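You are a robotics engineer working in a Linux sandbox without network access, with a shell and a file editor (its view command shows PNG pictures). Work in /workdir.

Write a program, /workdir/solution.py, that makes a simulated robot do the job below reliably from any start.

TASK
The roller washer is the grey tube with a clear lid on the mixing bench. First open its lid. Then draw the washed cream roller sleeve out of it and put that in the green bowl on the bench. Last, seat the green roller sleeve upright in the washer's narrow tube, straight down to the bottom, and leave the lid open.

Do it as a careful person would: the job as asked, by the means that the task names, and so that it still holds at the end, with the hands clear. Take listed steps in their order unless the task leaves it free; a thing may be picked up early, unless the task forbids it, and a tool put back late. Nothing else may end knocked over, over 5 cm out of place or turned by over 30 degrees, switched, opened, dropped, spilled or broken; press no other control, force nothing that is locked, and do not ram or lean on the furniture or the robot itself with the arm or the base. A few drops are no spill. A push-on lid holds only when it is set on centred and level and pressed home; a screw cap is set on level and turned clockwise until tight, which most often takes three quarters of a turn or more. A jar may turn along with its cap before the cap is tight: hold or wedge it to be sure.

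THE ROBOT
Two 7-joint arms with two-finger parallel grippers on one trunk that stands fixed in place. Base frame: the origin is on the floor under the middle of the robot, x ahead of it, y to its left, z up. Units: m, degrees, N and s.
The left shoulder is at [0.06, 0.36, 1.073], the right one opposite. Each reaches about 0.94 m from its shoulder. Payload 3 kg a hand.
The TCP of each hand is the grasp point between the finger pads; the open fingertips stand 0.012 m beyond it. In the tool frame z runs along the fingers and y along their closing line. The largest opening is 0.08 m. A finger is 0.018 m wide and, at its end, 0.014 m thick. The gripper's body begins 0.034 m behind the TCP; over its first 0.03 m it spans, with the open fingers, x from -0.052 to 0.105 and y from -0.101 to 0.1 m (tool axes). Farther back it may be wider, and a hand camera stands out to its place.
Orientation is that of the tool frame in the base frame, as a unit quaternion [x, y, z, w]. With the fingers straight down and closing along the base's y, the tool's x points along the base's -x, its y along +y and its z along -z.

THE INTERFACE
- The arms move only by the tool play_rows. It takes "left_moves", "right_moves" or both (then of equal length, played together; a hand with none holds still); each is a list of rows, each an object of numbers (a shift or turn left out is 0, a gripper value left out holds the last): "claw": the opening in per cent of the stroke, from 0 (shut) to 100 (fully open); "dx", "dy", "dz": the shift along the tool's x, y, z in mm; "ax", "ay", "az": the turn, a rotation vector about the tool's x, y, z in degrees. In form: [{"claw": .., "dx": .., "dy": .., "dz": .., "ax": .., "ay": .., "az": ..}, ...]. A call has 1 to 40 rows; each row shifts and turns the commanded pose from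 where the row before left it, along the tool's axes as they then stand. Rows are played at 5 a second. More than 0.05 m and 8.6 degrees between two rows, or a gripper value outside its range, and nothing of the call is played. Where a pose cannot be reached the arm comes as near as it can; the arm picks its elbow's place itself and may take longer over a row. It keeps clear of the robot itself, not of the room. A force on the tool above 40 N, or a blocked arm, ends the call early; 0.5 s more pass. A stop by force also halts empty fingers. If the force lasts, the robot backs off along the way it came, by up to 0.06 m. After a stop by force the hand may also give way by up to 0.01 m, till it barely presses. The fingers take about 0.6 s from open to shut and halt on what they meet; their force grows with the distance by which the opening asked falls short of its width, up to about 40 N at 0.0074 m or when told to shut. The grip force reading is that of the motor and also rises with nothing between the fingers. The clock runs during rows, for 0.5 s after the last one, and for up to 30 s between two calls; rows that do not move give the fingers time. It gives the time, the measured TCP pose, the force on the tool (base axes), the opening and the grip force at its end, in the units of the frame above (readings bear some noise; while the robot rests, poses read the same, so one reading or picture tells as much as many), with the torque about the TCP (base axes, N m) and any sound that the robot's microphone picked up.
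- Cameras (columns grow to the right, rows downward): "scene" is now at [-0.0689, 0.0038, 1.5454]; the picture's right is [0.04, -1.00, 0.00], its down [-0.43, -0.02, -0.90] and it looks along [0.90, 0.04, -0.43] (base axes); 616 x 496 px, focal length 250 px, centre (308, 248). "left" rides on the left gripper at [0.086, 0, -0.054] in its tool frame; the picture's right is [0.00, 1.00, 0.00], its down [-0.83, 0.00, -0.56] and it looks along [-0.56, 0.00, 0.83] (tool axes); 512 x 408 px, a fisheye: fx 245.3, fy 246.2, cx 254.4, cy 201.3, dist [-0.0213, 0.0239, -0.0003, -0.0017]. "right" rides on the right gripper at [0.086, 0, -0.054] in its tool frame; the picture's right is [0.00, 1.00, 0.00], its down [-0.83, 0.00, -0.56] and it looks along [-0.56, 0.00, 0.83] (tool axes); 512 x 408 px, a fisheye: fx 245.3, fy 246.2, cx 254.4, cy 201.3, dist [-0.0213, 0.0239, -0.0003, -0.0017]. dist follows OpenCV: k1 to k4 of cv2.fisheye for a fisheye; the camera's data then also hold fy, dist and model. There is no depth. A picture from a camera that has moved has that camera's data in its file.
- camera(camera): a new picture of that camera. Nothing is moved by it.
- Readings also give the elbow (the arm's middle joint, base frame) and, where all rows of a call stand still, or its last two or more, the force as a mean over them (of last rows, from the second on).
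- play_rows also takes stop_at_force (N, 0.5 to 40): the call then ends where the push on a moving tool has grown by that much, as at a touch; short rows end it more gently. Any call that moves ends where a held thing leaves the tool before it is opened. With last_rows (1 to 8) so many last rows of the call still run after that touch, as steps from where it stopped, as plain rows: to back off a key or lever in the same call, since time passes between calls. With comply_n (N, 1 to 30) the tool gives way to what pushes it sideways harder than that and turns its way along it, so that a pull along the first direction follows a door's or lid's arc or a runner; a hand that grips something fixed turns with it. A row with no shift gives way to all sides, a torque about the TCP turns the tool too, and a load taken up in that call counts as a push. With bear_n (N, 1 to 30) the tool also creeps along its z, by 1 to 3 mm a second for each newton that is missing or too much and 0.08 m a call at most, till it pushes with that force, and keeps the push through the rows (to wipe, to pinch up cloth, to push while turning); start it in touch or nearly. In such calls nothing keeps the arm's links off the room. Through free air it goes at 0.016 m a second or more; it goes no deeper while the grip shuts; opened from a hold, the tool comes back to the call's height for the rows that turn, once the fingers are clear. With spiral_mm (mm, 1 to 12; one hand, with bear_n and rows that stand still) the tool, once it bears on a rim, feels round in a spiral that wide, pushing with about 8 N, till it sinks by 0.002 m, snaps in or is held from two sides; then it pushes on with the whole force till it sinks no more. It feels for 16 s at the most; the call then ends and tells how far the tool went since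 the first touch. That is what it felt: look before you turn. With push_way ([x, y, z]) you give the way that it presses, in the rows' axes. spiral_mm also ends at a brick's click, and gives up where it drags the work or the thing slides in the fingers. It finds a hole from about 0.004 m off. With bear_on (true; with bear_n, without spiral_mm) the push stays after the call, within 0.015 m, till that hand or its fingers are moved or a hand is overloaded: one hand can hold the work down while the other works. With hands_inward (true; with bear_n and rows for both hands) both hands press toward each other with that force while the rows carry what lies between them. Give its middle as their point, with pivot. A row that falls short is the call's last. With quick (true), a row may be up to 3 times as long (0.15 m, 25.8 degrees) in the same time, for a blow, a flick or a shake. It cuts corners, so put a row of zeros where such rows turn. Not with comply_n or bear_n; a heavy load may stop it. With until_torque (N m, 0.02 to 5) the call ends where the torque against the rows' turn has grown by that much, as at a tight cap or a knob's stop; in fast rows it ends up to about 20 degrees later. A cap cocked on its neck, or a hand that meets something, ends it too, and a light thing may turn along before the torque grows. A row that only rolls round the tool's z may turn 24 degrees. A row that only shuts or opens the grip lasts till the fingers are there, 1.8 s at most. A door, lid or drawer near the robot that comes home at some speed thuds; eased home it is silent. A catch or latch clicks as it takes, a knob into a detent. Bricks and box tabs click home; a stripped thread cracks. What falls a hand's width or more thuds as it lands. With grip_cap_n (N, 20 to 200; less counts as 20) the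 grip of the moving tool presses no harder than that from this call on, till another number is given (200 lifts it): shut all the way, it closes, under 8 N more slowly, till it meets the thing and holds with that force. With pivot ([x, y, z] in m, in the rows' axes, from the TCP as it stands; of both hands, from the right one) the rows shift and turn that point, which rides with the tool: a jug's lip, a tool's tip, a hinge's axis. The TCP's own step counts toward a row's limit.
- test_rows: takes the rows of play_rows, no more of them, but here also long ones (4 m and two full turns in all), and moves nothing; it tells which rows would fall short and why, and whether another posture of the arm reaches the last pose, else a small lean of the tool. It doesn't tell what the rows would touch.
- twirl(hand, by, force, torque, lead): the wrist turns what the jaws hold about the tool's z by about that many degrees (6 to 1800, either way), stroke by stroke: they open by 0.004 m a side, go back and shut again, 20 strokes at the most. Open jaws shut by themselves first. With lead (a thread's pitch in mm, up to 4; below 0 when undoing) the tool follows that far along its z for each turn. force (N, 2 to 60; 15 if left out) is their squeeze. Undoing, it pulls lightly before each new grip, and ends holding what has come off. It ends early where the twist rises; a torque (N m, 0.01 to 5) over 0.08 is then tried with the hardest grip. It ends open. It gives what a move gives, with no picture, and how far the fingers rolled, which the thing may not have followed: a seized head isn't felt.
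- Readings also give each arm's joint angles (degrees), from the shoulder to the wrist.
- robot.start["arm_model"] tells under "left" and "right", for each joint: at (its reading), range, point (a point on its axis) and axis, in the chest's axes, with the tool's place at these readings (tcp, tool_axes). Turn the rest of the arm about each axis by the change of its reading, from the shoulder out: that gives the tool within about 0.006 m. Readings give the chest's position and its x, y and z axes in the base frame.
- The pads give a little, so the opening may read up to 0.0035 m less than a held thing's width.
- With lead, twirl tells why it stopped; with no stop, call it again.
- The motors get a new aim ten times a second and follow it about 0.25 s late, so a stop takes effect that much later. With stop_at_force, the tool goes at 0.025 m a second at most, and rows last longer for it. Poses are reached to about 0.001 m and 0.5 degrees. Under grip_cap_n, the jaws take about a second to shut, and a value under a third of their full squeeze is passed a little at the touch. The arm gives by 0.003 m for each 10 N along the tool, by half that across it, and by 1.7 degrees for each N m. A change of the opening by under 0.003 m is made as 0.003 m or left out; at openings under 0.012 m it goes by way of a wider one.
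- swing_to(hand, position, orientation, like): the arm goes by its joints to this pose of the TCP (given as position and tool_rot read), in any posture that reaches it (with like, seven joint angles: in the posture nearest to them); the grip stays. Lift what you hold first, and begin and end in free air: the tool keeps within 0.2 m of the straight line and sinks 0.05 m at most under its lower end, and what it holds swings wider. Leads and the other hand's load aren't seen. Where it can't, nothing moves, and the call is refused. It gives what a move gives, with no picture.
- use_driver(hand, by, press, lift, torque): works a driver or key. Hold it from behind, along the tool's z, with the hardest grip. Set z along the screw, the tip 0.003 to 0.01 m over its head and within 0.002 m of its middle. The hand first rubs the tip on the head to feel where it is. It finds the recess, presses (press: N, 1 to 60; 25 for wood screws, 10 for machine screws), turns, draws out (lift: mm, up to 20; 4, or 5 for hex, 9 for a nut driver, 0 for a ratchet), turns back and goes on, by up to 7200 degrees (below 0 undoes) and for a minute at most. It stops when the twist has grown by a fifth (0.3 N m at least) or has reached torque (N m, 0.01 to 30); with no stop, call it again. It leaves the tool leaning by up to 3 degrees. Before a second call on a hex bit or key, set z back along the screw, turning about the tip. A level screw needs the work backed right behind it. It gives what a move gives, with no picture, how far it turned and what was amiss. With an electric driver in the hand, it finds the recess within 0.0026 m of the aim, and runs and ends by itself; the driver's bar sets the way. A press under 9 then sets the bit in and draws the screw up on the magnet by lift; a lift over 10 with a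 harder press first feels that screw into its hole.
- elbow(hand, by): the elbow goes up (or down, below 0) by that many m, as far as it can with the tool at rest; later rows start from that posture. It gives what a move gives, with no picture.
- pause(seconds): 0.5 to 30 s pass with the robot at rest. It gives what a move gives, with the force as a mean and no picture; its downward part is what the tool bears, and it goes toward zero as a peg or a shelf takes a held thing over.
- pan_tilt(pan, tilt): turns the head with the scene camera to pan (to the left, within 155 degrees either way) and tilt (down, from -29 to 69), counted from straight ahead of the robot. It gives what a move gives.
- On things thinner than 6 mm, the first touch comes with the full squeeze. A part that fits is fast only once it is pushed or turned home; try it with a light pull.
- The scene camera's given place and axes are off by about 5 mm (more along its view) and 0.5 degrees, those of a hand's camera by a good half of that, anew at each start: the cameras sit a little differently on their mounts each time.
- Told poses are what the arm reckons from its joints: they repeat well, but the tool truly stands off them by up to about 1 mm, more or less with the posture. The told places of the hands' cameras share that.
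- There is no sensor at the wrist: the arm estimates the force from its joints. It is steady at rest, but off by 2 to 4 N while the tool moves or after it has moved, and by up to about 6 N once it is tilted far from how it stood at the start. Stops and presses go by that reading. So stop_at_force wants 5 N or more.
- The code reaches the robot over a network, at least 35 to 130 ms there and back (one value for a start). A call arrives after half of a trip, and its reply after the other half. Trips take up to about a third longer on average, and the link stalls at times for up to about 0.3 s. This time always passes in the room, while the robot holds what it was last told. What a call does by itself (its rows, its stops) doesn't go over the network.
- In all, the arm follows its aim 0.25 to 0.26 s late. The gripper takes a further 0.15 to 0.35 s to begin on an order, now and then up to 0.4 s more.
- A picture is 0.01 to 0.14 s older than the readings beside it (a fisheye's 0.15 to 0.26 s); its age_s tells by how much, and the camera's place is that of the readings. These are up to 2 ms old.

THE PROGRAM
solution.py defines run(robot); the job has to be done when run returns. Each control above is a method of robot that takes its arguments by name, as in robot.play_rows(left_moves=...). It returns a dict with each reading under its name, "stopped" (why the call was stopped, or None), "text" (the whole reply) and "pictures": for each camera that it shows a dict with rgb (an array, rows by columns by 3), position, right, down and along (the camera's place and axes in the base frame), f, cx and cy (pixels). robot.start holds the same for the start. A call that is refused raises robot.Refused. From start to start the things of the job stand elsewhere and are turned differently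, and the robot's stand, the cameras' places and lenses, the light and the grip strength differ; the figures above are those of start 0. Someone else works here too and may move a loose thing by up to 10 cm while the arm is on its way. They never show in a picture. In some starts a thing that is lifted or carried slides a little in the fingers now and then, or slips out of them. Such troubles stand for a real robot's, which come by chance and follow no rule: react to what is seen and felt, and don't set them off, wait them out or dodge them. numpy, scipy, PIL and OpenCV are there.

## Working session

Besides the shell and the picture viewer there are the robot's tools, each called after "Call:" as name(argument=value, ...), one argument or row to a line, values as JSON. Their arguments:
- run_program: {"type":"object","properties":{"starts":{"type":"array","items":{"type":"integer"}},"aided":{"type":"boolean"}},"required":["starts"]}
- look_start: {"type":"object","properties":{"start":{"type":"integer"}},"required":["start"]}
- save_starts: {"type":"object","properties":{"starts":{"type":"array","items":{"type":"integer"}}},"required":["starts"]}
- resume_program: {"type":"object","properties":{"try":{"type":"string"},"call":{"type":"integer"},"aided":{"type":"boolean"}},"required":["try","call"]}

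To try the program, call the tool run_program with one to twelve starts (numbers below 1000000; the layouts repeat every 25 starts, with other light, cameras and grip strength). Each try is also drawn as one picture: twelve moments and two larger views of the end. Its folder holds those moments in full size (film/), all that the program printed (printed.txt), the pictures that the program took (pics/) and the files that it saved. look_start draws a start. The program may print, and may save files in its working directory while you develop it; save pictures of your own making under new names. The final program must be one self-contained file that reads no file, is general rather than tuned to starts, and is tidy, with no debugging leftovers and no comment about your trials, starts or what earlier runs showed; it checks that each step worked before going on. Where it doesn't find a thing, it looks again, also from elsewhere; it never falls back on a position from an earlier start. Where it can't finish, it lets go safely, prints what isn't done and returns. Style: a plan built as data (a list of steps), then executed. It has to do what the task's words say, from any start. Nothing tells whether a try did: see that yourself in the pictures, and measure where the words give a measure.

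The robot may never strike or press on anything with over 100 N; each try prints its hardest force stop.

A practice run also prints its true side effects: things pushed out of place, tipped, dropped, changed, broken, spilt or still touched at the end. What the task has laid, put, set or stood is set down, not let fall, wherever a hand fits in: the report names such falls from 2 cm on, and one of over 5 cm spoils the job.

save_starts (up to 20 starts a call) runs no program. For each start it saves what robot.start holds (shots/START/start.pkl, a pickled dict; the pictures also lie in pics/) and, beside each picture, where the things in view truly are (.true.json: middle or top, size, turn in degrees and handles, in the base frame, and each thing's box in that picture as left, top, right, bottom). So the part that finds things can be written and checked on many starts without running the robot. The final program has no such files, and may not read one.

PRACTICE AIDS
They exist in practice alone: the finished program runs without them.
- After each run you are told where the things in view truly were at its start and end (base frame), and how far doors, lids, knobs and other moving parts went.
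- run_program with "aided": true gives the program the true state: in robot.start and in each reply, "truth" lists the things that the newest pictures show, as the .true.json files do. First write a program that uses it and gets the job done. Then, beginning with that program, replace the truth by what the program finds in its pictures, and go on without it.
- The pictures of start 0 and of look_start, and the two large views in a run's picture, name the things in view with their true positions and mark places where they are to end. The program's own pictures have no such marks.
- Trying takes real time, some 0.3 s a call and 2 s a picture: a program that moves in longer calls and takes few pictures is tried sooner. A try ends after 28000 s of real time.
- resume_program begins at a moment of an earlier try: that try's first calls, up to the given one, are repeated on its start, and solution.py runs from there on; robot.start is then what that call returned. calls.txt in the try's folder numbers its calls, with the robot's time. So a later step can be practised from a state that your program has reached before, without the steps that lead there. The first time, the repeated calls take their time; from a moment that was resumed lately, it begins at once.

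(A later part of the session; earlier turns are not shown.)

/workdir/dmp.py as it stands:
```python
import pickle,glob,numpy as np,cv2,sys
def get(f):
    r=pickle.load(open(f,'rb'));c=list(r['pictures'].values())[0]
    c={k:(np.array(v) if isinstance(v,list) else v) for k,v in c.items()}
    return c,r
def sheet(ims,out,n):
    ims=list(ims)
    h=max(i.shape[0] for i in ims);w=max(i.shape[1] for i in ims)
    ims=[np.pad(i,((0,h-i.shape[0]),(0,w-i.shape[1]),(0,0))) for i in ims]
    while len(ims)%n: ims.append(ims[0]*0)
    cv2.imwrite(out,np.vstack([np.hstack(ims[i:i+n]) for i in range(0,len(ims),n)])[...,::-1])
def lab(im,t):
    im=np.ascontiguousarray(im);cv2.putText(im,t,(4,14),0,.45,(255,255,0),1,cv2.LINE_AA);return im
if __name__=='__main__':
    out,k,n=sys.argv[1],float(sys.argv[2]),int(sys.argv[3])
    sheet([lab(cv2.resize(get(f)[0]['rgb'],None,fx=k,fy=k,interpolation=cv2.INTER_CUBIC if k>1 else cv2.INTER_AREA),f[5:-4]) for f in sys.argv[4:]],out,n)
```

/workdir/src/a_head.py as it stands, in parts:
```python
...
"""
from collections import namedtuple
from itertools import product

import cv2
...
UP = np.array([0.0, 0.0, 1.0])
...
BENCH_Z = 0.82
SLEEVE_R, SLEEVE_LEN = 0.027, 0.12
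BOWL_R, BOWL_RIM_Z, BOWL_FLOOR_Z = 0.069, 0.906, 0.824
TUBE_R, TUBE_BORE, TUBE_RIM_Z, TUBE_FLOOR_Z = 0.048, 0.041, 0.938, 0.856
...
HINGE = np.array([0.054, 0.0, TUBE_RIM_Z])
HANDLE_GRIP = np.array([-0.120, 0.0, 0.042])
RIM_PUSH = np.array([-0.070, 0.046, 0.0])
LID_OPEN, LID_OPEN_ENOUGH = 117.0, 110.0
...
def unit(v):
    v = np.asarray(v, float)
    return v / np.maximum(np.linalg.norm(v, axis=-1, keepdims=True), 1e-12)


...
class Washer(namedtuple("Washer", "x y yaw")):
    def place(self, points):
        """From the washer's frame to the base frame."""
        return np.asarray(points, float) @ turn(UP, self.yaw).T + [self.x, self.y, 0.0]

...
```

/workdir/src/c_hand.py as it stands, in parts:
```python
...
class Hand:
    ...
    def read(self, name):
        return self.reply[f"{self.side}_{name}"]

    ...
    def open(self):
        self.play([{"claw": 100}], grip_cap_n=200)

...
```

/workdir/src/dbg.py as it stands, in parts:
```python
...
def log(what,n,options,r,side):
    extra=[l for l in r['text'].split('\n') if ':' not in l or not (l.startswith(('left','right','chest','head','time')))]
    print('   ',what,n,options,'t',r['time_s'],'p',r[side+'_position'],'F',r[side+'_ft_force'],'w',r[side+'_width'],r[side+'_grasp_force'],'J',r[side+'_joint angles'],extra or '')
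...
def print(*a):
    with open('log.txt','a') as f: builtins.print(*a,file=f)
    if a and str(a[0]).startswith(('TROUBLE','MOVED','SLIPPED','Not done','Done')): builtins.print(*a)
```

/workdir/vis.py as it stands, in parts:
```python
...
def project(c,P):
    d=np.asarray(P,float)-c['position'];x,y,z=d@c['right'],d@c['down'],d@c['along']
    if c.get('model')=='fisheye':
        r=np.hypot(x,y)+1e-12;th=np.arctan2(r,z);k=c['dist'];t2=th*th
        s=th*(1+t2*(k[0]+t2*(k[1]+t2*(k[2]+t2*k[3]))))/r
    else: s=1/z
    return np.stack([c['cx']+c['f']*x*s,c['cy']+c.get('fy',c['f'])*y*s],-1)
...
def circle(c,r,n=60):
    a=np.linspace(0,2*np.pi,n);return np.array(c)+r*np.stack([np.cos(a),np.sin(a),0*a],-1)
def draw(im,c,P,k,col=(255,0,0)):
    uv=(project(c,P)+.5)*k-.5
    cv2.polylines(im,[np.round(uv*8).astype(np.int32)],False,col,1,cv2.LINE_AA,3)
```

View /workdir/v/a.png

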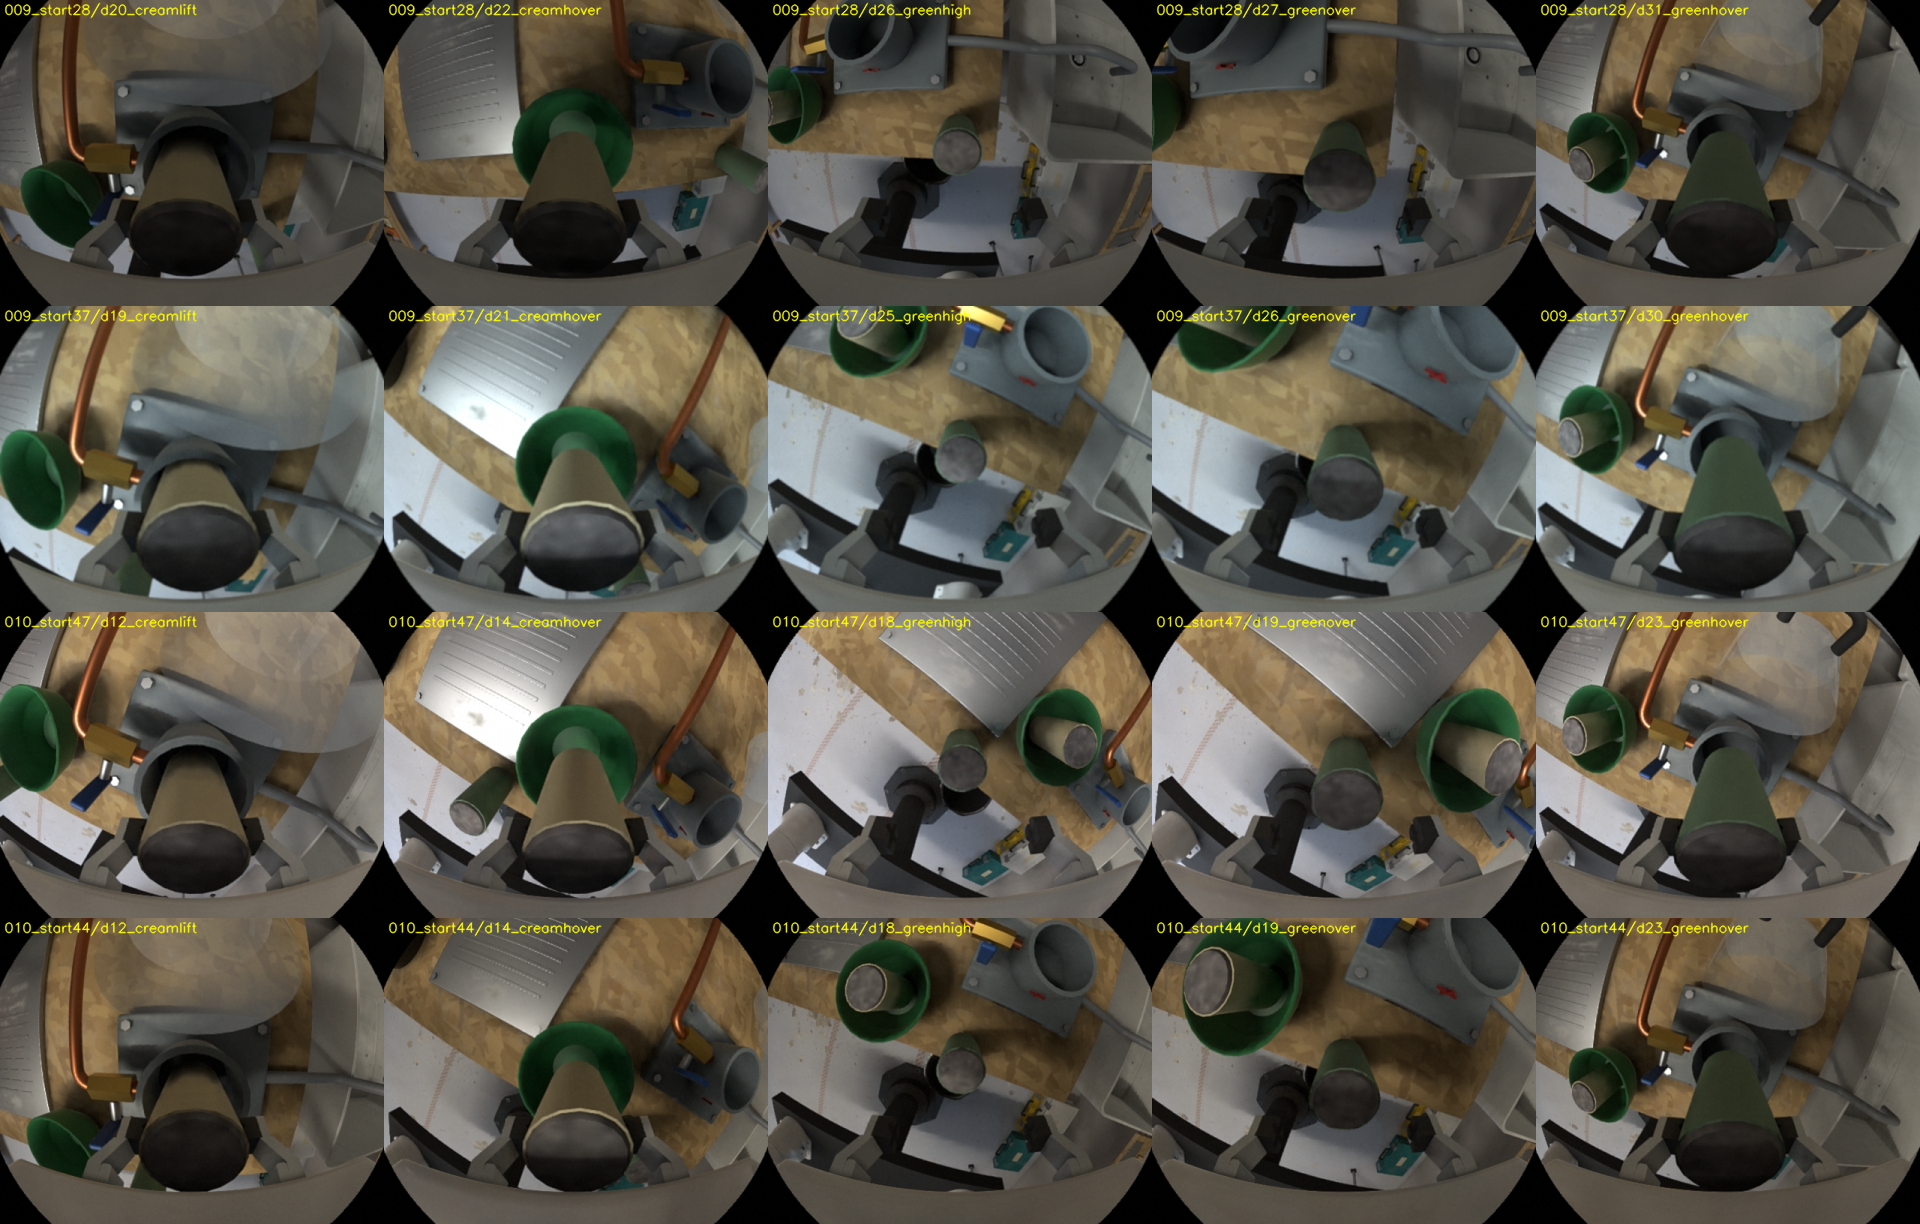

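```bash
cd /workdir && cat > col.py <<'E'
import glob,numpy as np,cv2,collections
from dmp import get
from vis import project,ray
def luv(rgb):
    L=np.log(np.asarray(rgb,float)+8);return np.stack([L.mean(-1),L[...,0]-L[...,2],L[...,1]-(L[...,0]+L[...,2])/2],-1)
def samp(c,P):
    uv=np.round(project(c,P)).astype(int);h,w=c['rgb'].shape[:2]
    ok=(uv[:,0]>=0)&(uv[:,0]<w)&(uv[:,1]>=0)&(uv[:,1]<h)
    if ok.sum()<1: return None
    return luv(np.median(c['rgb'][uv[ok,1],uv[ok,0]],0))
def side(c,C,r,z0,z1):
    d=c['position']-C;a=np.arctan2(d[1],d[0])
    return np.array([[C[0]+r*np.cos(a+b),C[1]+r*np.sin(a+b),z] for b in(-.4,0,.4) for z in np.linspace(z0,z1,4)])
def disc(C,r,z): return np.array([[C[0]+r*a,C[1]+r*b,z] for a in(-.6,0,.6) for b in(-.6,0,.6)])
S=collections.defaultdict(list)
for f in sorted(glob.glob('runs/0[01][890]*/d*.pkl')):
    lab=f.split('_')[-1][:-4]
    if lab not in('scene','w1','w2','greenhigh','greenhover','creamhigh','creamhover','creamlift','final2','finalscene'): continue
    c,r=get(f);T=r['T'];W=np.array(T['roller washer lid']['pivot'])-[.054,0,0];W[2]=0
    if 'scene' in lab:
        a=luv(c['rgb'][20:200:2,200:500:2]).reshape(-1,3);ref=np.median(a,0)
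    else: ref=luv(np.median(c['rgb'][385:403,200:310].reshape(-1,3),0))
    S[lab,'ref'].append(ref)
    def add(n,P):
        v=samp(c,np.array(P,float))
        if v is not None:S[lab,n].append(v-ref)
    G=np.array(T['green']['centre']);Cr=np.array(T['cream']['centre']);B=np.array(T['plaster bowl']['centre'])
    if lab in('scene','w1','w2','greenhigh','greenhover'): add('greenside',side(c,G,.027,G[2]-.0,G[2]+.04));add('greencap',disc(G,.02,G[2]+.06))
    if lab in('creamhigh','creamhover','creamlift','finalscene','final2'): add('creamside',side(c,Cr,.027,Cr[2]+.03,Cr[2]+.05));add('creamcap',disc(Cr,.02,Cr[2]+.06))
    if lab in('scene','w1','w2'):
        add('bowl',disc(B,.04,.9));add('wood',W+disc([0.03,-.13],.02,.82));add('plate',W+[[-.06,y,.85] for y in(-.06,-.05,-.04)]);add('handle',W+[[-.081,y,.98] for y in(-.01,0,.01)])
        add('blue',W+[[-.042,.085,z] for z in(.92,.93,.94)])
np.set_printoptions(precision=2,suppress=True,linewidth=150)
for k in sorted(S,key=lambda k:(k[1],k[0])):
    a=np.array(S[k]);print('%-10s %-11s'%(k[1],k[0]),len(a),' '.join('%s[%5.2f %5.2f %5.2f]'%(n,*np.percentile(a[:,i],[4,50,96])) for i,n in enumerate('luv')))
E
python col.py
```

```text
blue       scene       26 l[-0.80 -0.63  0.07] u[-0.90 -0.48  0.62] v[-0.15 -0.06  0.11]
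blue       w1          25 l[-0.76 -0.61 -0.50] u[-0.89 -0.77 -0.66] v[-0.14 -0.10 -0.06]
blue       w2          25 l[-0.86 -0.22  0.13] u[-0.85 -0.51  0.25] v[-0.12 -0.07  0.01]
bowl       scene       26 l[-0.70 -0.66 -0.57] u[-0.38 -0.34 -0.29] v[ 0.55  0.62  0.64]
bowl       w1          25 l[-1.27 -1.03 -0.85] u[-0.38 -0.31 -0.24] v[ 0.62  0.67  0.71]
bowl       w2          25 l[-1.42 -1.24 -0.63] u[-0.43 -0.37 -0.27] v[ 0.63  0.74  0.82]
creamcap   creamhigh   28 l[-0.41 -0.06  0.02] u[-0.11 -0.07 -0.05] v[-0.04 -0.02 -0.01]
creamcap   creamhover  23 l[-1.45 -1.19 -0.18] u[-0.11 -0.03  0.06] v[-0.08 -0.02  0.04]
creamcap   creamlift   27 l[-1.39 -1.28 -0.95] u[-0.08 -0.02  0.04] v[-0.05 -0.02  0.02]
creamcap   final2      23 l[-0.04  0.11  0.25] u[-0.08 -0.04 -0.00] v[-0.04 -0.02 -0.01]
creamcap   finalscene  24 l[-0.26 -0.11  0.06] u[-0.03  0.02  0.09] v[-0.05 -0.01  0.03]
creamside  creamhigh   28 l[-0.74 -0.45 -0.34] u[ 0.16  0.22  0.27] v[ 0.04  0.07  0.08]
creamside  creamhover  23 l[-0.50 -0.30  0.08] u[ 0.20  0.30  0.34] v[ 0.06  0.07  0.16]
creamside  creamlift   27 l[-0.27 -0.23 -0.15] u[ 0.26  0.30  0.34] v[ 0.03  0.07  0.09]
creamside  final2      23 l[-0.62 -0.39 -0.02] u[ 0.12  0.22  0.29] v[ 0.03  0.14  0.20]
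creamside  finalscene  24 l[-0.26 -0.11  0.04] u[ 0.19  0.22  0.24] v[ 0.06  0.07  0.08]
greencap   greenhigh   26 l[-0.41  0.00  0.10] u[-0.10 -0.05  0.03] v[-0.04 -0.03 -0.01]
greencap   greenhover  23 l[-1.38 -1.28 -1.00] u[-0.05  0.00  0.02] v[-0.08 -0.02  0.02]
greencap   scene       26 l[-0.13 -0.06  0.01] u[-0.04 -0.01  0.01] v[-0.03 -0.02  0.01]
greencap   w1          25 l[-0.33 -0.12  0.05] u[-0.01  0.03  0.06] v[-0.03 -0.01  0.00]
greencap   w2          25 l[-0.27  0.07  0.21] u[-0.06 -0.03  0.01] v[-0.05 -0.03 -0.01]
greenside  greenhigh   26 l[-0.72 -0.59 -0.46] u[-0.05  0.07  0.12] v[ 0.13  0.16  0.19]
greenside  greenhover  23 l[-0.60 -0.54 -0.37] u[ 0.01  0.03  0.07] v[ 0.17  0.19  0.20]
greenside  scene       26 l[-0.47 -0.26 -0.14] u[-0.10 -0.05 -0.02] v[ 0.17  0.19  0.20]
greenside  w1          25 l[-0.85 -0.36 -0.10] u[-0.02  0.03  0.18] v[ 0.14  0.19  0.21]
greenside  w2          25 l[-0.78 -0.64 -0.32] u[-0.07  0.07  0.13] v[ 0.13  0.18  0.21]
handle     scene       26 l[-1.35 -0.68 -0.09] u[-0.10  0.01  0.10] v[-0.03  0.01  0.07]
handle     w1          25 l[-0.99 -0.71 -0.53] u[-0.05 -0.01  0.35] v[-0.22 -0.00  0.02]
handle     w2          25 l[-1.14 -0.44 -0.20] u[-0.10 -0.06  0.28] v[-0.03  0.01  0.05]
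plate      scene       26 l[-0.33 -0.22 -0.14] u[-0.18 -0.17 -0.07] v[-0.01  0.01  0.06]
plate      w1          25 l[-0.55 -0.27 -0.14] u[-0.19 -0.13 -0.09] v[ 0.01  0.03  0.04]
plate      w2          25 l[-0.26 -0.08 -0.00] u[-0.20 -0.18 -0.15] v[-0.01  0.01  0.04]
ref        creamhigh   28 l[ 4.35  4.53  4.75] u[ 0.04  0.16  0.23] v[-0.01  0.02  0.04]
ref        creamhover  23 l[ 4.16  4.52  4.75] u[ 0.03  0.13  0.21] v[-0.01  0.01  0.03]
ref        creamlift   27 l[ 4.29  4.42  4.72] u[ 0.08  0.16  0.26] v[-0.01  0.02  0.04]
ref        final2      24 l[ 4.31  4.49  4.72] u[ 0.04  0.13  0.17] v[-0.01  0.01  0.04]
ref        finalscene  24 l[ 4.58  4.72  4.92] u[ 0.01  0.09  0.18] v[-0.01  0.01  0.03]
ref        greenhigh   26 l[ 4.32  4.51  4.71] u[ 0.04  0.14  0.20] v[-0.01  0.02  0.04]
ref        greenhover  23 l[ 4.30  4.49  4.69] u[ 0.03  0.15  0.22] v[-0.01  0.02  0.04]
ref        scene       26 l[ 4.54  4.67  4.87] u[ 0.03  0.10  0.18] v[-0.01  0.01  0.03]
ref        w1          25 l[ 4.55  4.71  4.88] u[-0.03  0.08  0.17] v[-0.02 -0.00  0.03]
ref        w2          25 l[ 4.27  4.52  4.72] u[ 0.03  0.14  0.18] v[-0.01  0.01  0.03]
wood       scene       26 l[-0.38 -0.22 -0.09] u[-0.07  0.06  0.34] v[-0.04  0.01  0.10]
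wood       w1          25 l[-0.73 -0.60 -0.40] u[ 0.30  0.37  0.50] v[ 0.04  0.08  0.18]
wood       w2          25 l[-0.61 -0.53 -0.27] u[ 0.39  0.44  0.51] v[ 0.05  0.07  0.11]
```

```bash
cd /workdir && cat > ov1.py <<'E'
import numpy as np,cv2,glob
from dmp import *
from vis import *
ims=[]
for f,box in [('runs/010_start47/d02_w1.pkl',(160,90,360,270)),('runs/010_start47/d04_w3.pkl',(120,40,400,260)),(glob.glob('runs/010_start44/*greenhigh.pkl')[0],(250,0,500,180)),(glob.glob('runs/010_start44/*greenover.pkl')[0],(250,0,500,180))]:
    c,r=get(f);k=900/(box[2]-box[0])
    im=cv2.resize(c['rgb'][box[1]:box[3],box[0]:box[2]],None,fx=k,fy=k,interpolation=cv2.INTER_CUBIC)
    im=np.clip(im*1.6,0,255).astype(np.uint8)
    c['cx']-=box[0];c['cy']-=box[1]
    W=np.array(r['T']['roller washer lid']['pivot'])-[.054,0,0];W[2]=0
    for z,col in((.85,(255,0,0)),(.82,(255,255,0))):
        P=np.array([[-.075,-.095,z],[.075,-.095,z],[.075,.095,z],[-.075,.095,z],[-.075,-.095,z]])
        draw(im,c,W+np.vstack([np.linspace(a,b,10) for a,b in zip(P,P[1:])]),k,col)
    ims.append(im[:700])
sheet(ims,'v/a.png',2)
E
python ov1.py
```

```text
(no output)
```

View /workdir/v/a.png

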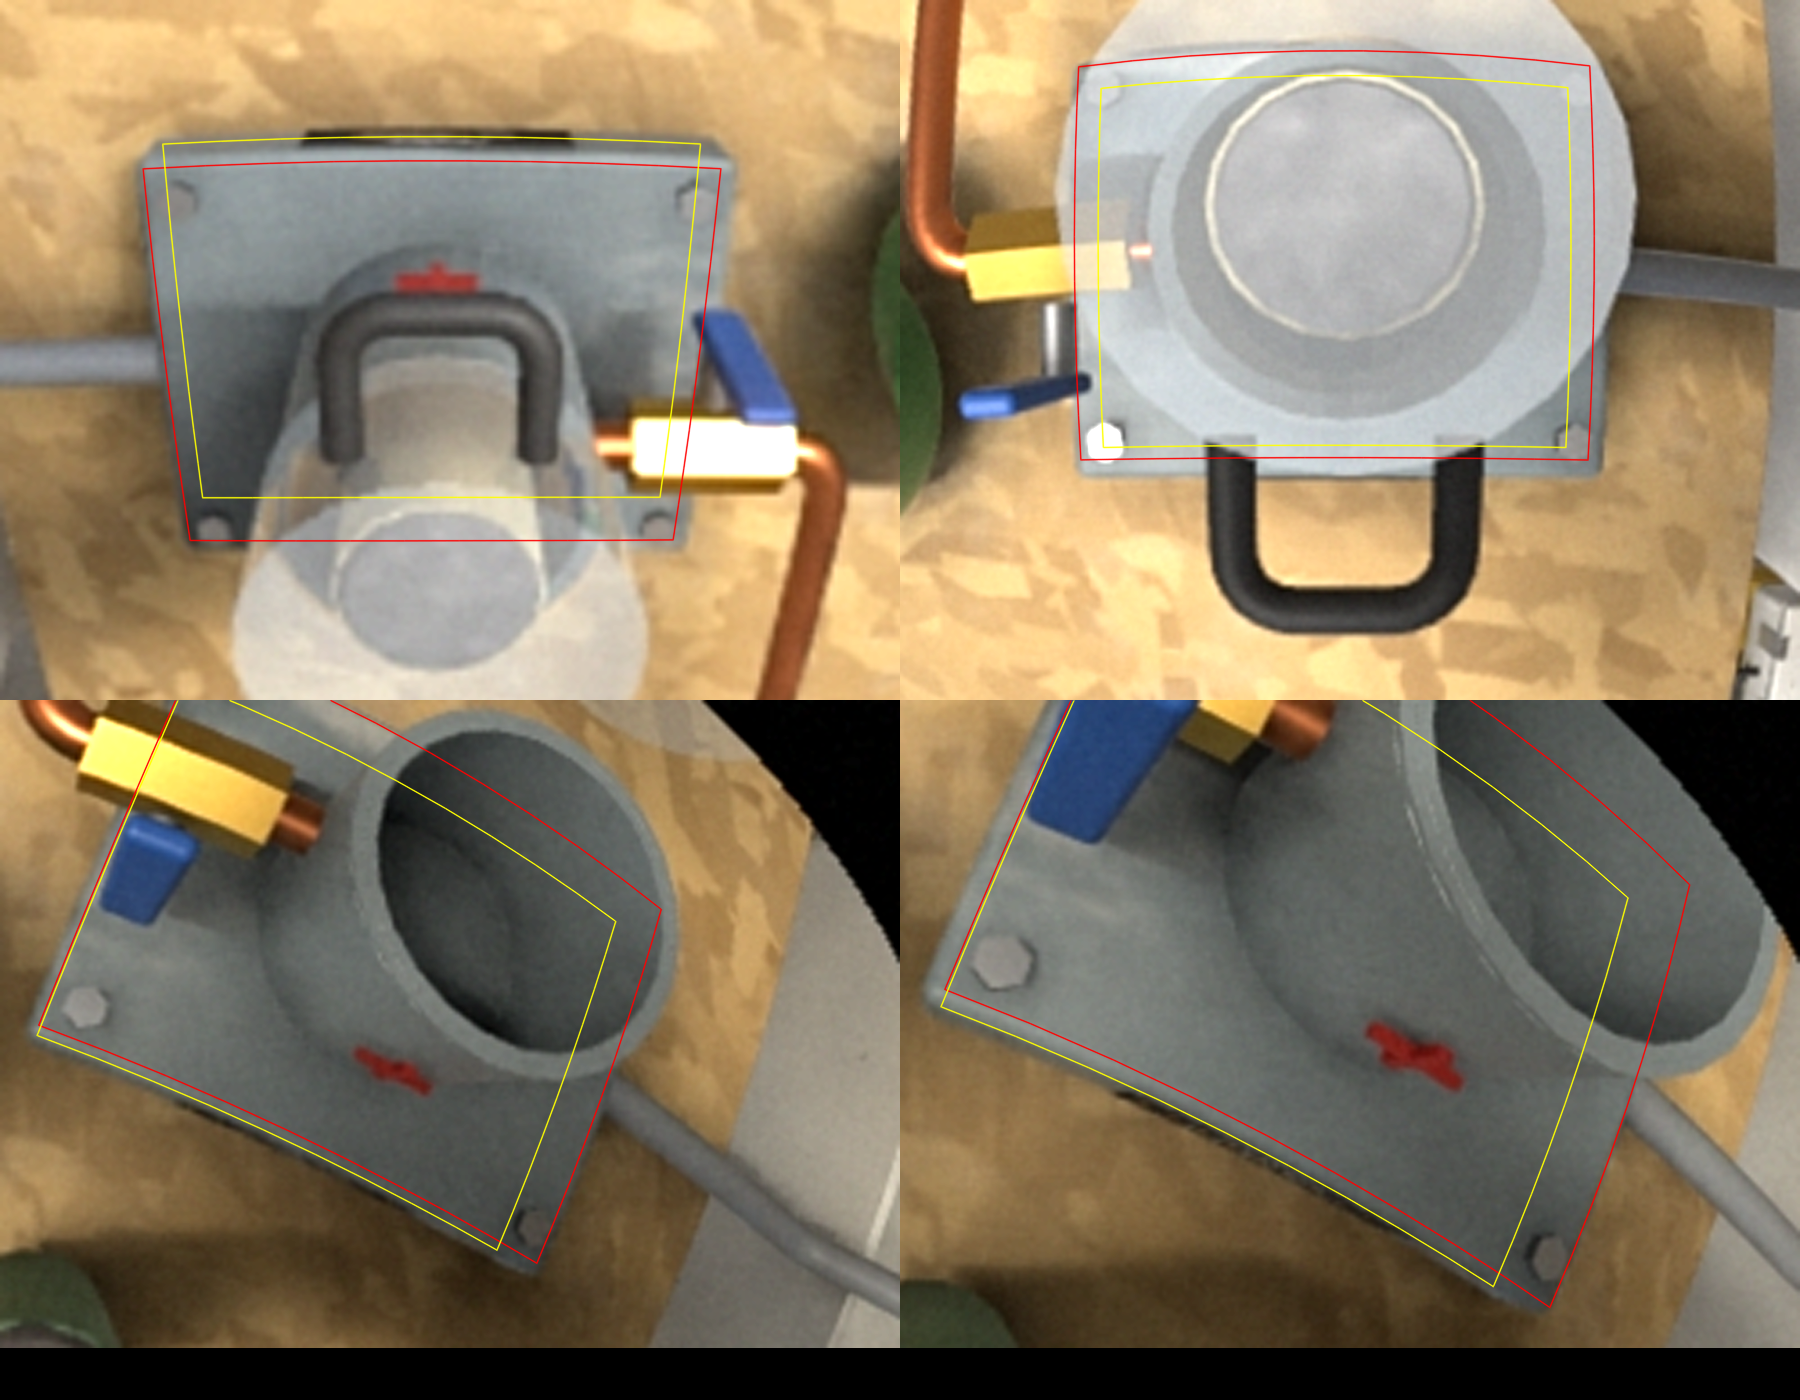

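```bash
cd /workdir && cat > src/d_see.py <<'E'
# -------------------------------------------------------------------- seeing

# Surfaces as (lightness, warmth, greenness) against plain grey, and how far each may stray.
COLOURS = {
    "green": ((-0.5, 0.02, 0.18), (0.8, 0.17, 0.075)),
    "cream": ((-0.2, 0.26, 0.03), (0.9, 0.12, 0.07)),
    "cap": ((-0.4, -0.03, -0.015), (1.5, 0.13, 0.06)),
    "bowl": ((-0.8, -0.35, 0.7), (1.2, 0.4, 0.35)),
    "steel": ((-0.4, -0.14, 0.04), (0.9, 0.14, 0.07)),
    "black": ((-1.2, -0.02, 0.0), (0.8, 0.2, 0.09)),
    "blue": ((-0.6, -0.8, 0.05), (1.0, 0.5, 0.15)),
    "red": ((-0.6, 0.8, -0.55), (1.0, 0.6, 0.4)),
}

# A line of a thing's outline, points on the side where the thing is, and its colour there.
Edge = namedtuple("Edge", "view points inner colour")


def dot(a, b):
    return np.sum(a * b, axis=-1, keepdims=True)


def length(v):
    return np.sqrt(dot(v, v))


class View:
    """A picture in balanced colours, with its camera's place and lens."""

    def __init__(self, picture):
        self.lens = picture
        self.eye = np.array(picture["position"])
        self.axes = np.column_stack([picture[name] for name in ("right", "down", "along")])
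        self.fisheye = picture.get("model") == "fisheye"
        rgb = cv2.GaussianBlur(np.asarray(picture["rgb"], np.float32), (0, 0), 0.7)
        red, green, blue = np.log(rgb + 8).transpose(2, 0, 1)
        colours = np.dstack([(red + green + blue) / 3, red - blue,
                             green - 0.67 * red - 0.33 * blue])
        # The gripper's body lies at the foot of a hand's picture, the wall atop the head's.
        grey = colours[-23:-5, 200:310] if self.fisheye else colours[20:200, 150:470]
        self.colours = colours - np.median(grey, axis=(0, 1))

    def remounted(self, mount):
        """The view with its camera shifted and turned (radians) in its own axes."""
        view = copy(self)
        view.eye = self.eye + self.axes @ mount[:3]
        view.axes = self.axes @ Rotation.from_rotvec(mount[3:]).as_matrix()
        return view

    def project(self, points):
        lens, seen = self.lens, (points - self.eye) @ self.axes
        across, depth = seen[..., :2], seen[..., 2:]
        if self.fisheye:
            off = length(across) + 1e-9
            angle = np.minimum(np.arctan2(off, depth), 1.5)
            across = across / off * angle * np.polyval([*lens["dist"][::-1], 1], angle ** 2)
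        else:
            across = across / np.maximum(depth, 0.01)
        return across * (lens["f"], lens.get("fy", lens["f"])) + (lens["cx"], lens["cy"])

    def covers(self, pixels):
        size = np.array(self.colours.shape[1::-1])
        inside = np.all((pixels > 3) & (pixels < size - 4), axis=-1)
        return inside & (length(pixels - size / 2)[..., 0] < 255) if self.fisheye else inside

    def sample(self, pixels):
        flat = np.asarray(pixels, np.float32).reshape(-1, 2)
        rows = np.resize(flat, (-(-len(flat) // 1024), 1024, 2))
        colours = cv2.remap(self.colours, rows, None, cv2.INTER_LINEAR)
        return colours.reshape(-1, 3)[:len(flat)].reshape(*pixels.shape[:-1], 3)


def likeness(colours, name):
    middle, spread = COLOURS[name]
    return 1 / (1 + np.sum(((colours - middle) / spread) ** 2, axis=-1) ** 2)


def contrast(a, b):
    return length((a - b) * (0.5, 1.0, 1.5))[..., 0]


def trace(edge, margin):
    """An edge's pixels and outward normals, a margin in pixels, and the room inside."""
    view = edge.view
    pixels = view.project(edge.points)
    normals = unit(np.gradient(pixels, axis=-2)[..., ::-1] * (1, -1))
    room = dot(pixels - view.project(edge.inner), normals)
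    gap = np.maximum(margin * view.lens["f"] / length(edge.points - view.eye), 2.0)
    return pixels, normals * np.sign(room), gap, np.abs(room)


def agreement(edges, margin=0.002):
    """The share of an outline that has its own colour inside and another outside."""
    votes = []
    for edge in edges:
        pixels, normals, gap, room = trace(edge, margin)
        inside = edge.view.sample(pixels - normals * np.minimum(gap, room))
        outside = edge.view.sample(pixels + normals * gap)
        votes.append(likeness(inside, edge.colour) * edge.view.covers(pixels)
                     * np.minimum(contrast(inside, outside) / 0.25, 1))
    return np.concatenate(votes, axis=-1).mean(axis=-1)


def snap(edge, reach):
    """The picture's best border near each point of an edge: pixels, and weighted normals."""
    pixels, normals, gap, room = trace(edge, reach)
    shares = np.linspace(-1, 1, 25)
    spots, out = pixels[:, None] + (gap * shares)[..., None] * normals[:, None], normals[:, None]
    sample = edge.view.sample
    strength = (contrast(sample(spots - out), sample(spots + out)) * (1 - 0.4 * shares ** 2)
                * likeness(sample(spots - np.minimum(room, 2.5)[..., None] * out), edge.colour))
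    best = spots[np.arange(len(spots)), strength.argmax(axis=1)]
    weights = np.minimum(strength.max(axis=1) / 0.12, 1) * edge.view.covers(best)
    return best, normals * weights[:, None]


def fit(outline, guess, spread, reaches=(0.008, 0.004, 0.002)):
    """The values, within some spread of a guess, that lay an outline on the pictures."""
    values = guess = np.asarray(guess, float)
    for reach in reaches:
        marks = [snap(edge, reach) for edge in outline(values)]

        def misses(trial):
            errors = np.concatenate([dot(edge.view.project(edge.points) - spots, normals)[:, 0]
                                     for edge, (spots, normals) in zip(outline(trial), marks)])
            softened = errors / (1 + (errors / (500 * reach)) ** 2) ** 0.35
            return np.concatenate([softened, 2 * (trial - guess) / spread])

        values = least_squares(misses, values, x_scale=spread, max_nfev=12).x
    return values


def search(outline, guesses, spread, margin, keep=4):
    """The best of many guesses, fitted, and how well it agrees with the pictures."""
    guesses = np.asarray(guesses, float)
    scores = np.concatenate([agreement(outline(part), margin)
                             for part in np.array_split(guesses, 1 + len(guesses) // 2000)])
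    found = []
    while len(found) < keep and scores.max() >= 0:
        guess = guesses[scores.argmax()]
        values = fit(outline, guess, spread, (margin, margin / 2, 0.002))
        found.append((float(agreement(outline(values))), values))
        scores[length((guesses - guess) / spread)[:, 0] < 1.5] = -1
    return max(found, key=lambda f: f[0])[::-1]


def grid(centre, reach, step):
    """Points of the plane within some reach of a centre, along x and along y."""
    xs, ys = (c + np.arange(-r, r + step / 2, step) for c, r in zip(centre, np.broadcast_to(reach, 2)))
    return np.array(list(product(xs, ys)))


# Outlines.  Each takes the values of one pose, or rows of them for many poses at once.

def spun(points, degrees, i, j):
    """Points turned from axis i towards axis j, by one angle or by each of many."""
    angle = np.radians(degrees)[..., None]
    parts = list(np.moveaxis(np.asarray(points, float), -1, 0))
    parts[i], parts[j] = (parts[i] * np.cos(angle) - parts[j] * np.sin(angle),
                          parts[i] * np.sin(angle) + parts[j] * np.cos(angle))
    return np.stack(np.broadcast_arrays(*parts), axis=-1)


def placed(points, values):
    """Points of a thing that stands at (x, y) or at (x, y, yaw)."""
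    yaw = values[..., 2] if values.shape[-1] > 2 else 0 * values[..., 0]
    return spun(points, yaw, 0, 1) + (values[..., None, :2] @ np.eye(2, 3))


def rod_outline(view, line, radius, colour):
    aside = radius * unit(np.cross(np.gradient(line, axis=-2), line - view.eye))
    return [Edge(view, line + sign * aside, line, colour) for sign in (-1, 1)]


def handle_outline(view, washer, angle):
    line = spun(HANDLE_LINE, angle, 2, 0) + HINGE
    return rod_outline(view, placed(line, washer), HANDLE_R, "black")


def plate_outline(view, washer):
    corners = np.array([(1, 1, 0), (-1, 1, 0), (-1, -1, 0), (1, -1, 0)]) * (*PLATE_HALF, 0)
    middle, edges = placed([BENCH_Z * UP], washer), []
    for a, b in zip(corners, np.roll(corners, 1, axis=0)):
        line = placed(np.linspace(a, b, 16)[1:-1] + BENCH_Z * UP, washer)
        face = line.mean(axis=-2, keepdims=True)
        hidden = dot(view.eye - face, face - middle) < 0
        edges.append(Edge(view, line + hidden * (PLATE_Z - BENCH_Z) * UP, middle, "steel"))
    return edges


def washer_outline(view, washer):
    """The shut washer from afar: its plate, valve handle and flow wheel."""
    valve = placed(np.linspace((-0.042, 0.085, 0.9), (-0.042, 0.085, 0.955), 10), washer)
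    wheel = placed(np.linspace((-0.051, -0.008, 0.89), (-0.051, 0.008, 0.89), 6), washer)
    return (plate_outline(view, washer) + rod_outline(view, valve, 0.007, "blue")
            + rod_outline(view, wheel, 0.004, "red"))


def bowl_outline(view, place):
    """The rim, and the near foot where it shows beneath the rim."""
    middle = placed([BOWL_RIM_Z * UP], place[..., :2])
    front = unit((view.eye - middle) * (1, 1, 0))
    angles = np.linspace(0, 2 * np.pi, 48)[:, None]
    outward = front * np.cos(angles) + np.cross(UP, front) * np.sin(angles)
    rim, foot = (middle + radius * outward + (z - BOWL_RIM_Z) * UP
                 for radius, z in ((BOWL_R, BOWL_RIM_Z), (BOWL_FOOT_R, BENCH_Z)))
    wall = outward * (BOWL_RIM_Z - BENCH_Z) - (BOWL_R - BOWL_FOOT_R) * UP
    return [Edge(view, np.where(dot(wall, view.eye - rim) > 0, foot, rim), middle, "bowl")]


def sleeve_outline(view, sleeve, colour, buried=0.0):
    """The nearer cap and the side of a sleeve, without a length that is hidden."""
    centre, axis = (np.asarray(v)[..., None, :] for v in sleeve)
    axis = axis * np.where(dot(view.eye - centre, axis) < 0, -1, 1)
    radial = view.eye - centre - dot(view.eye - centre, axis) * axis
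    front = unit(radial)
    half = np.arccos(np.minimum(SLEEVE_R / length(radial), 0.9))

    def at(angle, height, radius=SLEEVE_R):
        outward = np.cos(angle) * front + np.sin(angle) * np.cross(axis, front)
        return centre + height * axis + radius * outward

    near, far = SLEEVE_LEN / 2, buried - SLEEVE_LEN / 2
    sweep = np.linspace(-1, 1, 12)[:, None]
    heights = (near + far + 0.9 * sweep * (near - far)) / 2
    around = np.linspace(-np.pi, np.pi, 28)[:, None]
    edges = [Edge(view, at(around, near, CAP_R), at(around, near, 0), "cap"),
             Edge(view, at(-half, heights), at(0, heights), colour),
             Edge(view, at(half, heights), at(0, heights), colour),
             Edge(view, at(0.8 * half * sweep, near, CAP_R), at(0, far), colour),
             Edge(view, at(0.8 * half * sweep, far), at(0, near), colour)]
    return edges[:-1] if buried else edges


E
python - <<'E'
s=open('/workdir/src/a_head.py').read()
s=s.replace("from collections import namedtuple\n","from collections import namedtuple\nfrom copy import copy\n")
s=s.replace("SLEEVE_R, SLEEVE_LEN = 0.027, 0.12\n","SLEEVE_R, SLEEVE_LEN, CAP_R = 0.027, 0.12, 0.025\nBOWL_FOOT_R = 0.044\nPLATE_HALF, PLATE_Z = (0.078, 0.098), 0.852\nHANDLE_R = 0.005\n")
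s=s.replace("RIM_PUSH =","""HANDLE_LINE = np.array([(x, y, 0.042) for x, y in zip(
    (-0.108, -0.113, -0.118, -0.123, -0.128, -0.132, -0.1345, -0.135, -0.135, -0.135, -0.135, -0.1345, -0.132, -0.128, -0.123, -0.118, -0.113, -0.108),
    (0.022, 0.022, 0.022, 0.022, 0.021, 0.018, 0.014, 0.009, 0.003, -0.003, -0.009, -0.014, -0.018, -0.021, -0.022, -0.022, -0.022, -0.022))])
RIM_PUSH =""")
open('/workdir/src/a_head.py','w').write(s)
E
cat > P.py <<'E'
import glob,time,pickle,numpy as np,cv2
from dmp import get,sheet,lab
exec(''.join(open(f'/workdir/src/{n}.py').read() for n in('a_head','b_plan','d_see')))
np.set_printoptions(precision=1,suppress=True,linewidth=170)
RUNS=sorted(glob.glob('runs/009*')+glob.glob('runs/010*'))
def load(run,label,i=-1):
    fs=sorted(glob.glob(f'{run}/d*_{label}.pkl'))
    if not fs: return None,None
    c,r=get(fs[i]);return View(c),r
def true_washer(r):
    h=r['T']['roller washer lid']['pivot'];return np.array([h[0]-.054,h[1],0.])
def show(edges,k=2,box=None,gain=1.4,text=''):
    v=edges[0].view;rgb=v.lens['rgb']
    if box is None:
        px=np.vstack([e.view.project(e.points) for e in edges]);c=(px.min(0)+px.max(0))/2;h=max(np.ptp(px,axis=0).max()*.65,25)
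        box=(c[0]-h,c[1]-h,c[0]+h,c[1]+h);k=k*200/(2*h)
    M=np.array([[k,0,-box[0]*k],[0,k,-box[1]*k]])
    im=cv2.warpAffine(rgb,M,(int(round((box[2]-box[0])*k)),int(round((box[3]-box[1])*k))),flags=cv2.INTER_CUBIC)
    im=np.clip(im*gain,0,255).astype(np.uint8)
    for e in edges:
        for p in (e.view.project(e.points)-box[:2])*k:
            cv2.circle(im,tuple(np.round(p*8).astype(int).tolist()),10,(255,0,255),-1,cv2.LINE_AA,3)
    return lab(im,text)
E
cat > p1.py <<'E'
from P import *
ims=[]
for run in RUNS:
    v,r=load(run,'scene');t=time.time()
    W=true_washer(r)
    G=np.array([(*p,yaw) for p in grid((.8,0),(.24,.6),.01) for yaw in (0,)])
    w,s=search(lambda q:washer_outline(v,q),G,(.02,.02,10),.01)
    far=G[np.hypot(*(G[:,:2]-W[:2]).T)>.04];_,s2=search(lambda q:washer_outline(v,q),far,(.02,.02,10),.01)
    B=np.array(r['T']['plaster bowl']['centre'])[:2];G=grid((.8,0),(.3,.7),.012)
    b,sb=search(lambda q:bowl_outline(v,q),G,(.02,.02),.012)
    _,sb2=search(lambda q:bowl_outline(v,q),G[np.hypot(*(G-B).T)>.08],(.02,.02),.012)
    S=np.array(r['T']['green']['centre'])[:2];G=grid((.8,0),(.3,.7),.01)
    o=lambda q:sleeve_outline(v,(placed([.88*UP],q)[...,0,:],UP),'green')
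    g,sg=search(o,G,(.02,.02),.01)
    _,sg2=search(o,G[np.hypot(*(G-S).T)>.08],(.02,.02),.01)
    print(run[-7:],'W',(w-W)*(1000,1000,1),'%.2f %.2f'%(s,s2),'B',(b-B)*1000,'%.2f %.2f'%(sb,sb2),'G',(g-S)*1000,'%.2f %.2f'%(sg,sg2),'%.1fs'%(time.time()-t))
    if len(ims)<8: ims.append(show(washer_outline(v,w)+bowl_outline(v,b)+o(g),2.3,gain=1.1))
sheet(ims,'v/a.png',4)
E
python p1.py
```

```text
start25 W [-1.1 -5.   1.1] 0.53 0.44 B [-20.5  -7.6] 0.55 0.36 G [-4.  -2.7] 0.70 0.34 3.3s
start26 W [12.   6.9  1.7] 0.62 0.58 B [-1.1  5.6] 0.57 0.33 G [4.3 5.9] 0.80 0.31 3.4s
start27 W [1.3 3.3 1.4] 0.61 0.56 B [-11.3   0.1] 0.58 0.36 G [-3.8  2.9] 0.83 0.30 3.4s
start28 W [ 5.4 -6.3  0.1] 0.64 0.54 B [-9.3 -5.4] 0.57 0.36 G [-0.3 -5.6] 0.74 0.28 3.3s
start29 W [10.3  8.7  2.1] 0.54 0.49 B [-5.5  4.6] 0.57 0.33 G [0.6 6.5] 0.84 0.30 3.2s
start30 W [ 4.9 14.   2.1] 0.61 0.55 B [-6.6 11.2] 0.59 0.33 G [-1.8  9.2] 0.86 0.31 3.2s
start32 W [-11.    0.1  -0. ] 0.48 0.48 B [-10.5  -1.9] 0.56 0.35 G [ 0.  -0.3] 0.80 0.32 3.2s
start34 W [-7.6  5.2  0.6] 0.59 0.55 B [-24.1   3.6] 0.57 0.35 G [-11.3   4.4] 0.85 0.33 3.2s
start36 W [ 7.6 -8.9  0.4] 0.65 0.57 B [-8.3 -9. ] 0.58 0.38 G [ 0.2 -9.9] 0.75 0.29 2.6s
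start37 W [9.7 0.4 0.7] 0.62 0.54 B [-3.1 -0.4] 0.58 0.36 G [1.2 0.1] 0.85 0.34 2.7s
start38 W [19.6  7.6 -0.9] 0.53 0.47 B [5.9 4. ] 0.55 0.39 G [9.6 5.8] 0.75 0.31 2.6s
start39 W [ 4.8 11.2  1. ] 0.62 0.56 B [-11.3  10.4] 0.58 0.38 G [-0.7  8. ] 0.78 0.28 2.7s
start31 W [16.3 11.   0.8] 0.59 0.52 B [ 9.9 12.1] 0.55 0.38 G [ 4.7 10.9] 0.83 0.31 2.6s
start40 W [-3.8 15.7  1.2] 0.58 0.48 B [-13.6  13.1] 0.58 0.32 G [-8.2 17.9] 0.78 0.28 2.8s
start41 W [9.2 7.7 0.3] 0.55 0.49 B [-3.3  4.9] 0.58 0.37 G [0.9 7.1] 0.80 0.32 2.6s
start42 W [8.  3.8 1. ] 0.45 0.43 B [-13.3   2.1] 0.56 0.36 G [1.2 2.9] 0.81 0.32 2.7s
start43 W [1.2 2.2 1.7] 0.60 0.57 B [-9.3  1.7] 0.58 0.36 G [-3.   0.3] 0.84 0.29 2.6s
start44 W [4.4 5.7 1. ] 0.61 0.52 B [-8.1  5.2] 0.58 0.34 G [-1.5  4.7] 0.84 0.33 2.4s
start45 W [15.6  2.7  2.1] 0.55 0.49 B [-3.8  1.5] 0.58 0.35 G [0.5 2.9] 0.86 0.33 1.9s
start46 W [20.9  0.8  0.8] 0.64 0.54 B [13.5  3.1] 0.58 0.37 G [13.1  1.1] 0.85 0.30 1.9s
start47 W [17.5  4.5  1.4] 0.65 0.58 B [4.  4.7] 0.57 0.34 G [7.5 4.9] 0.73 0.29 1.8s
start48 W [-5.3 15.5  2.8] 0.58 0.46 B [-15.4  12.3] 0.57 0.34 G [-9.4 13.7] 0.80 0.29 2.1s
start49 W [ 6.8 -4.   1.3] 0.57 0.55 B [-11.7  -4.4] 0.57 0.39 G [ 0.3 -3.2] 0.88 0.30 1.9s
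```

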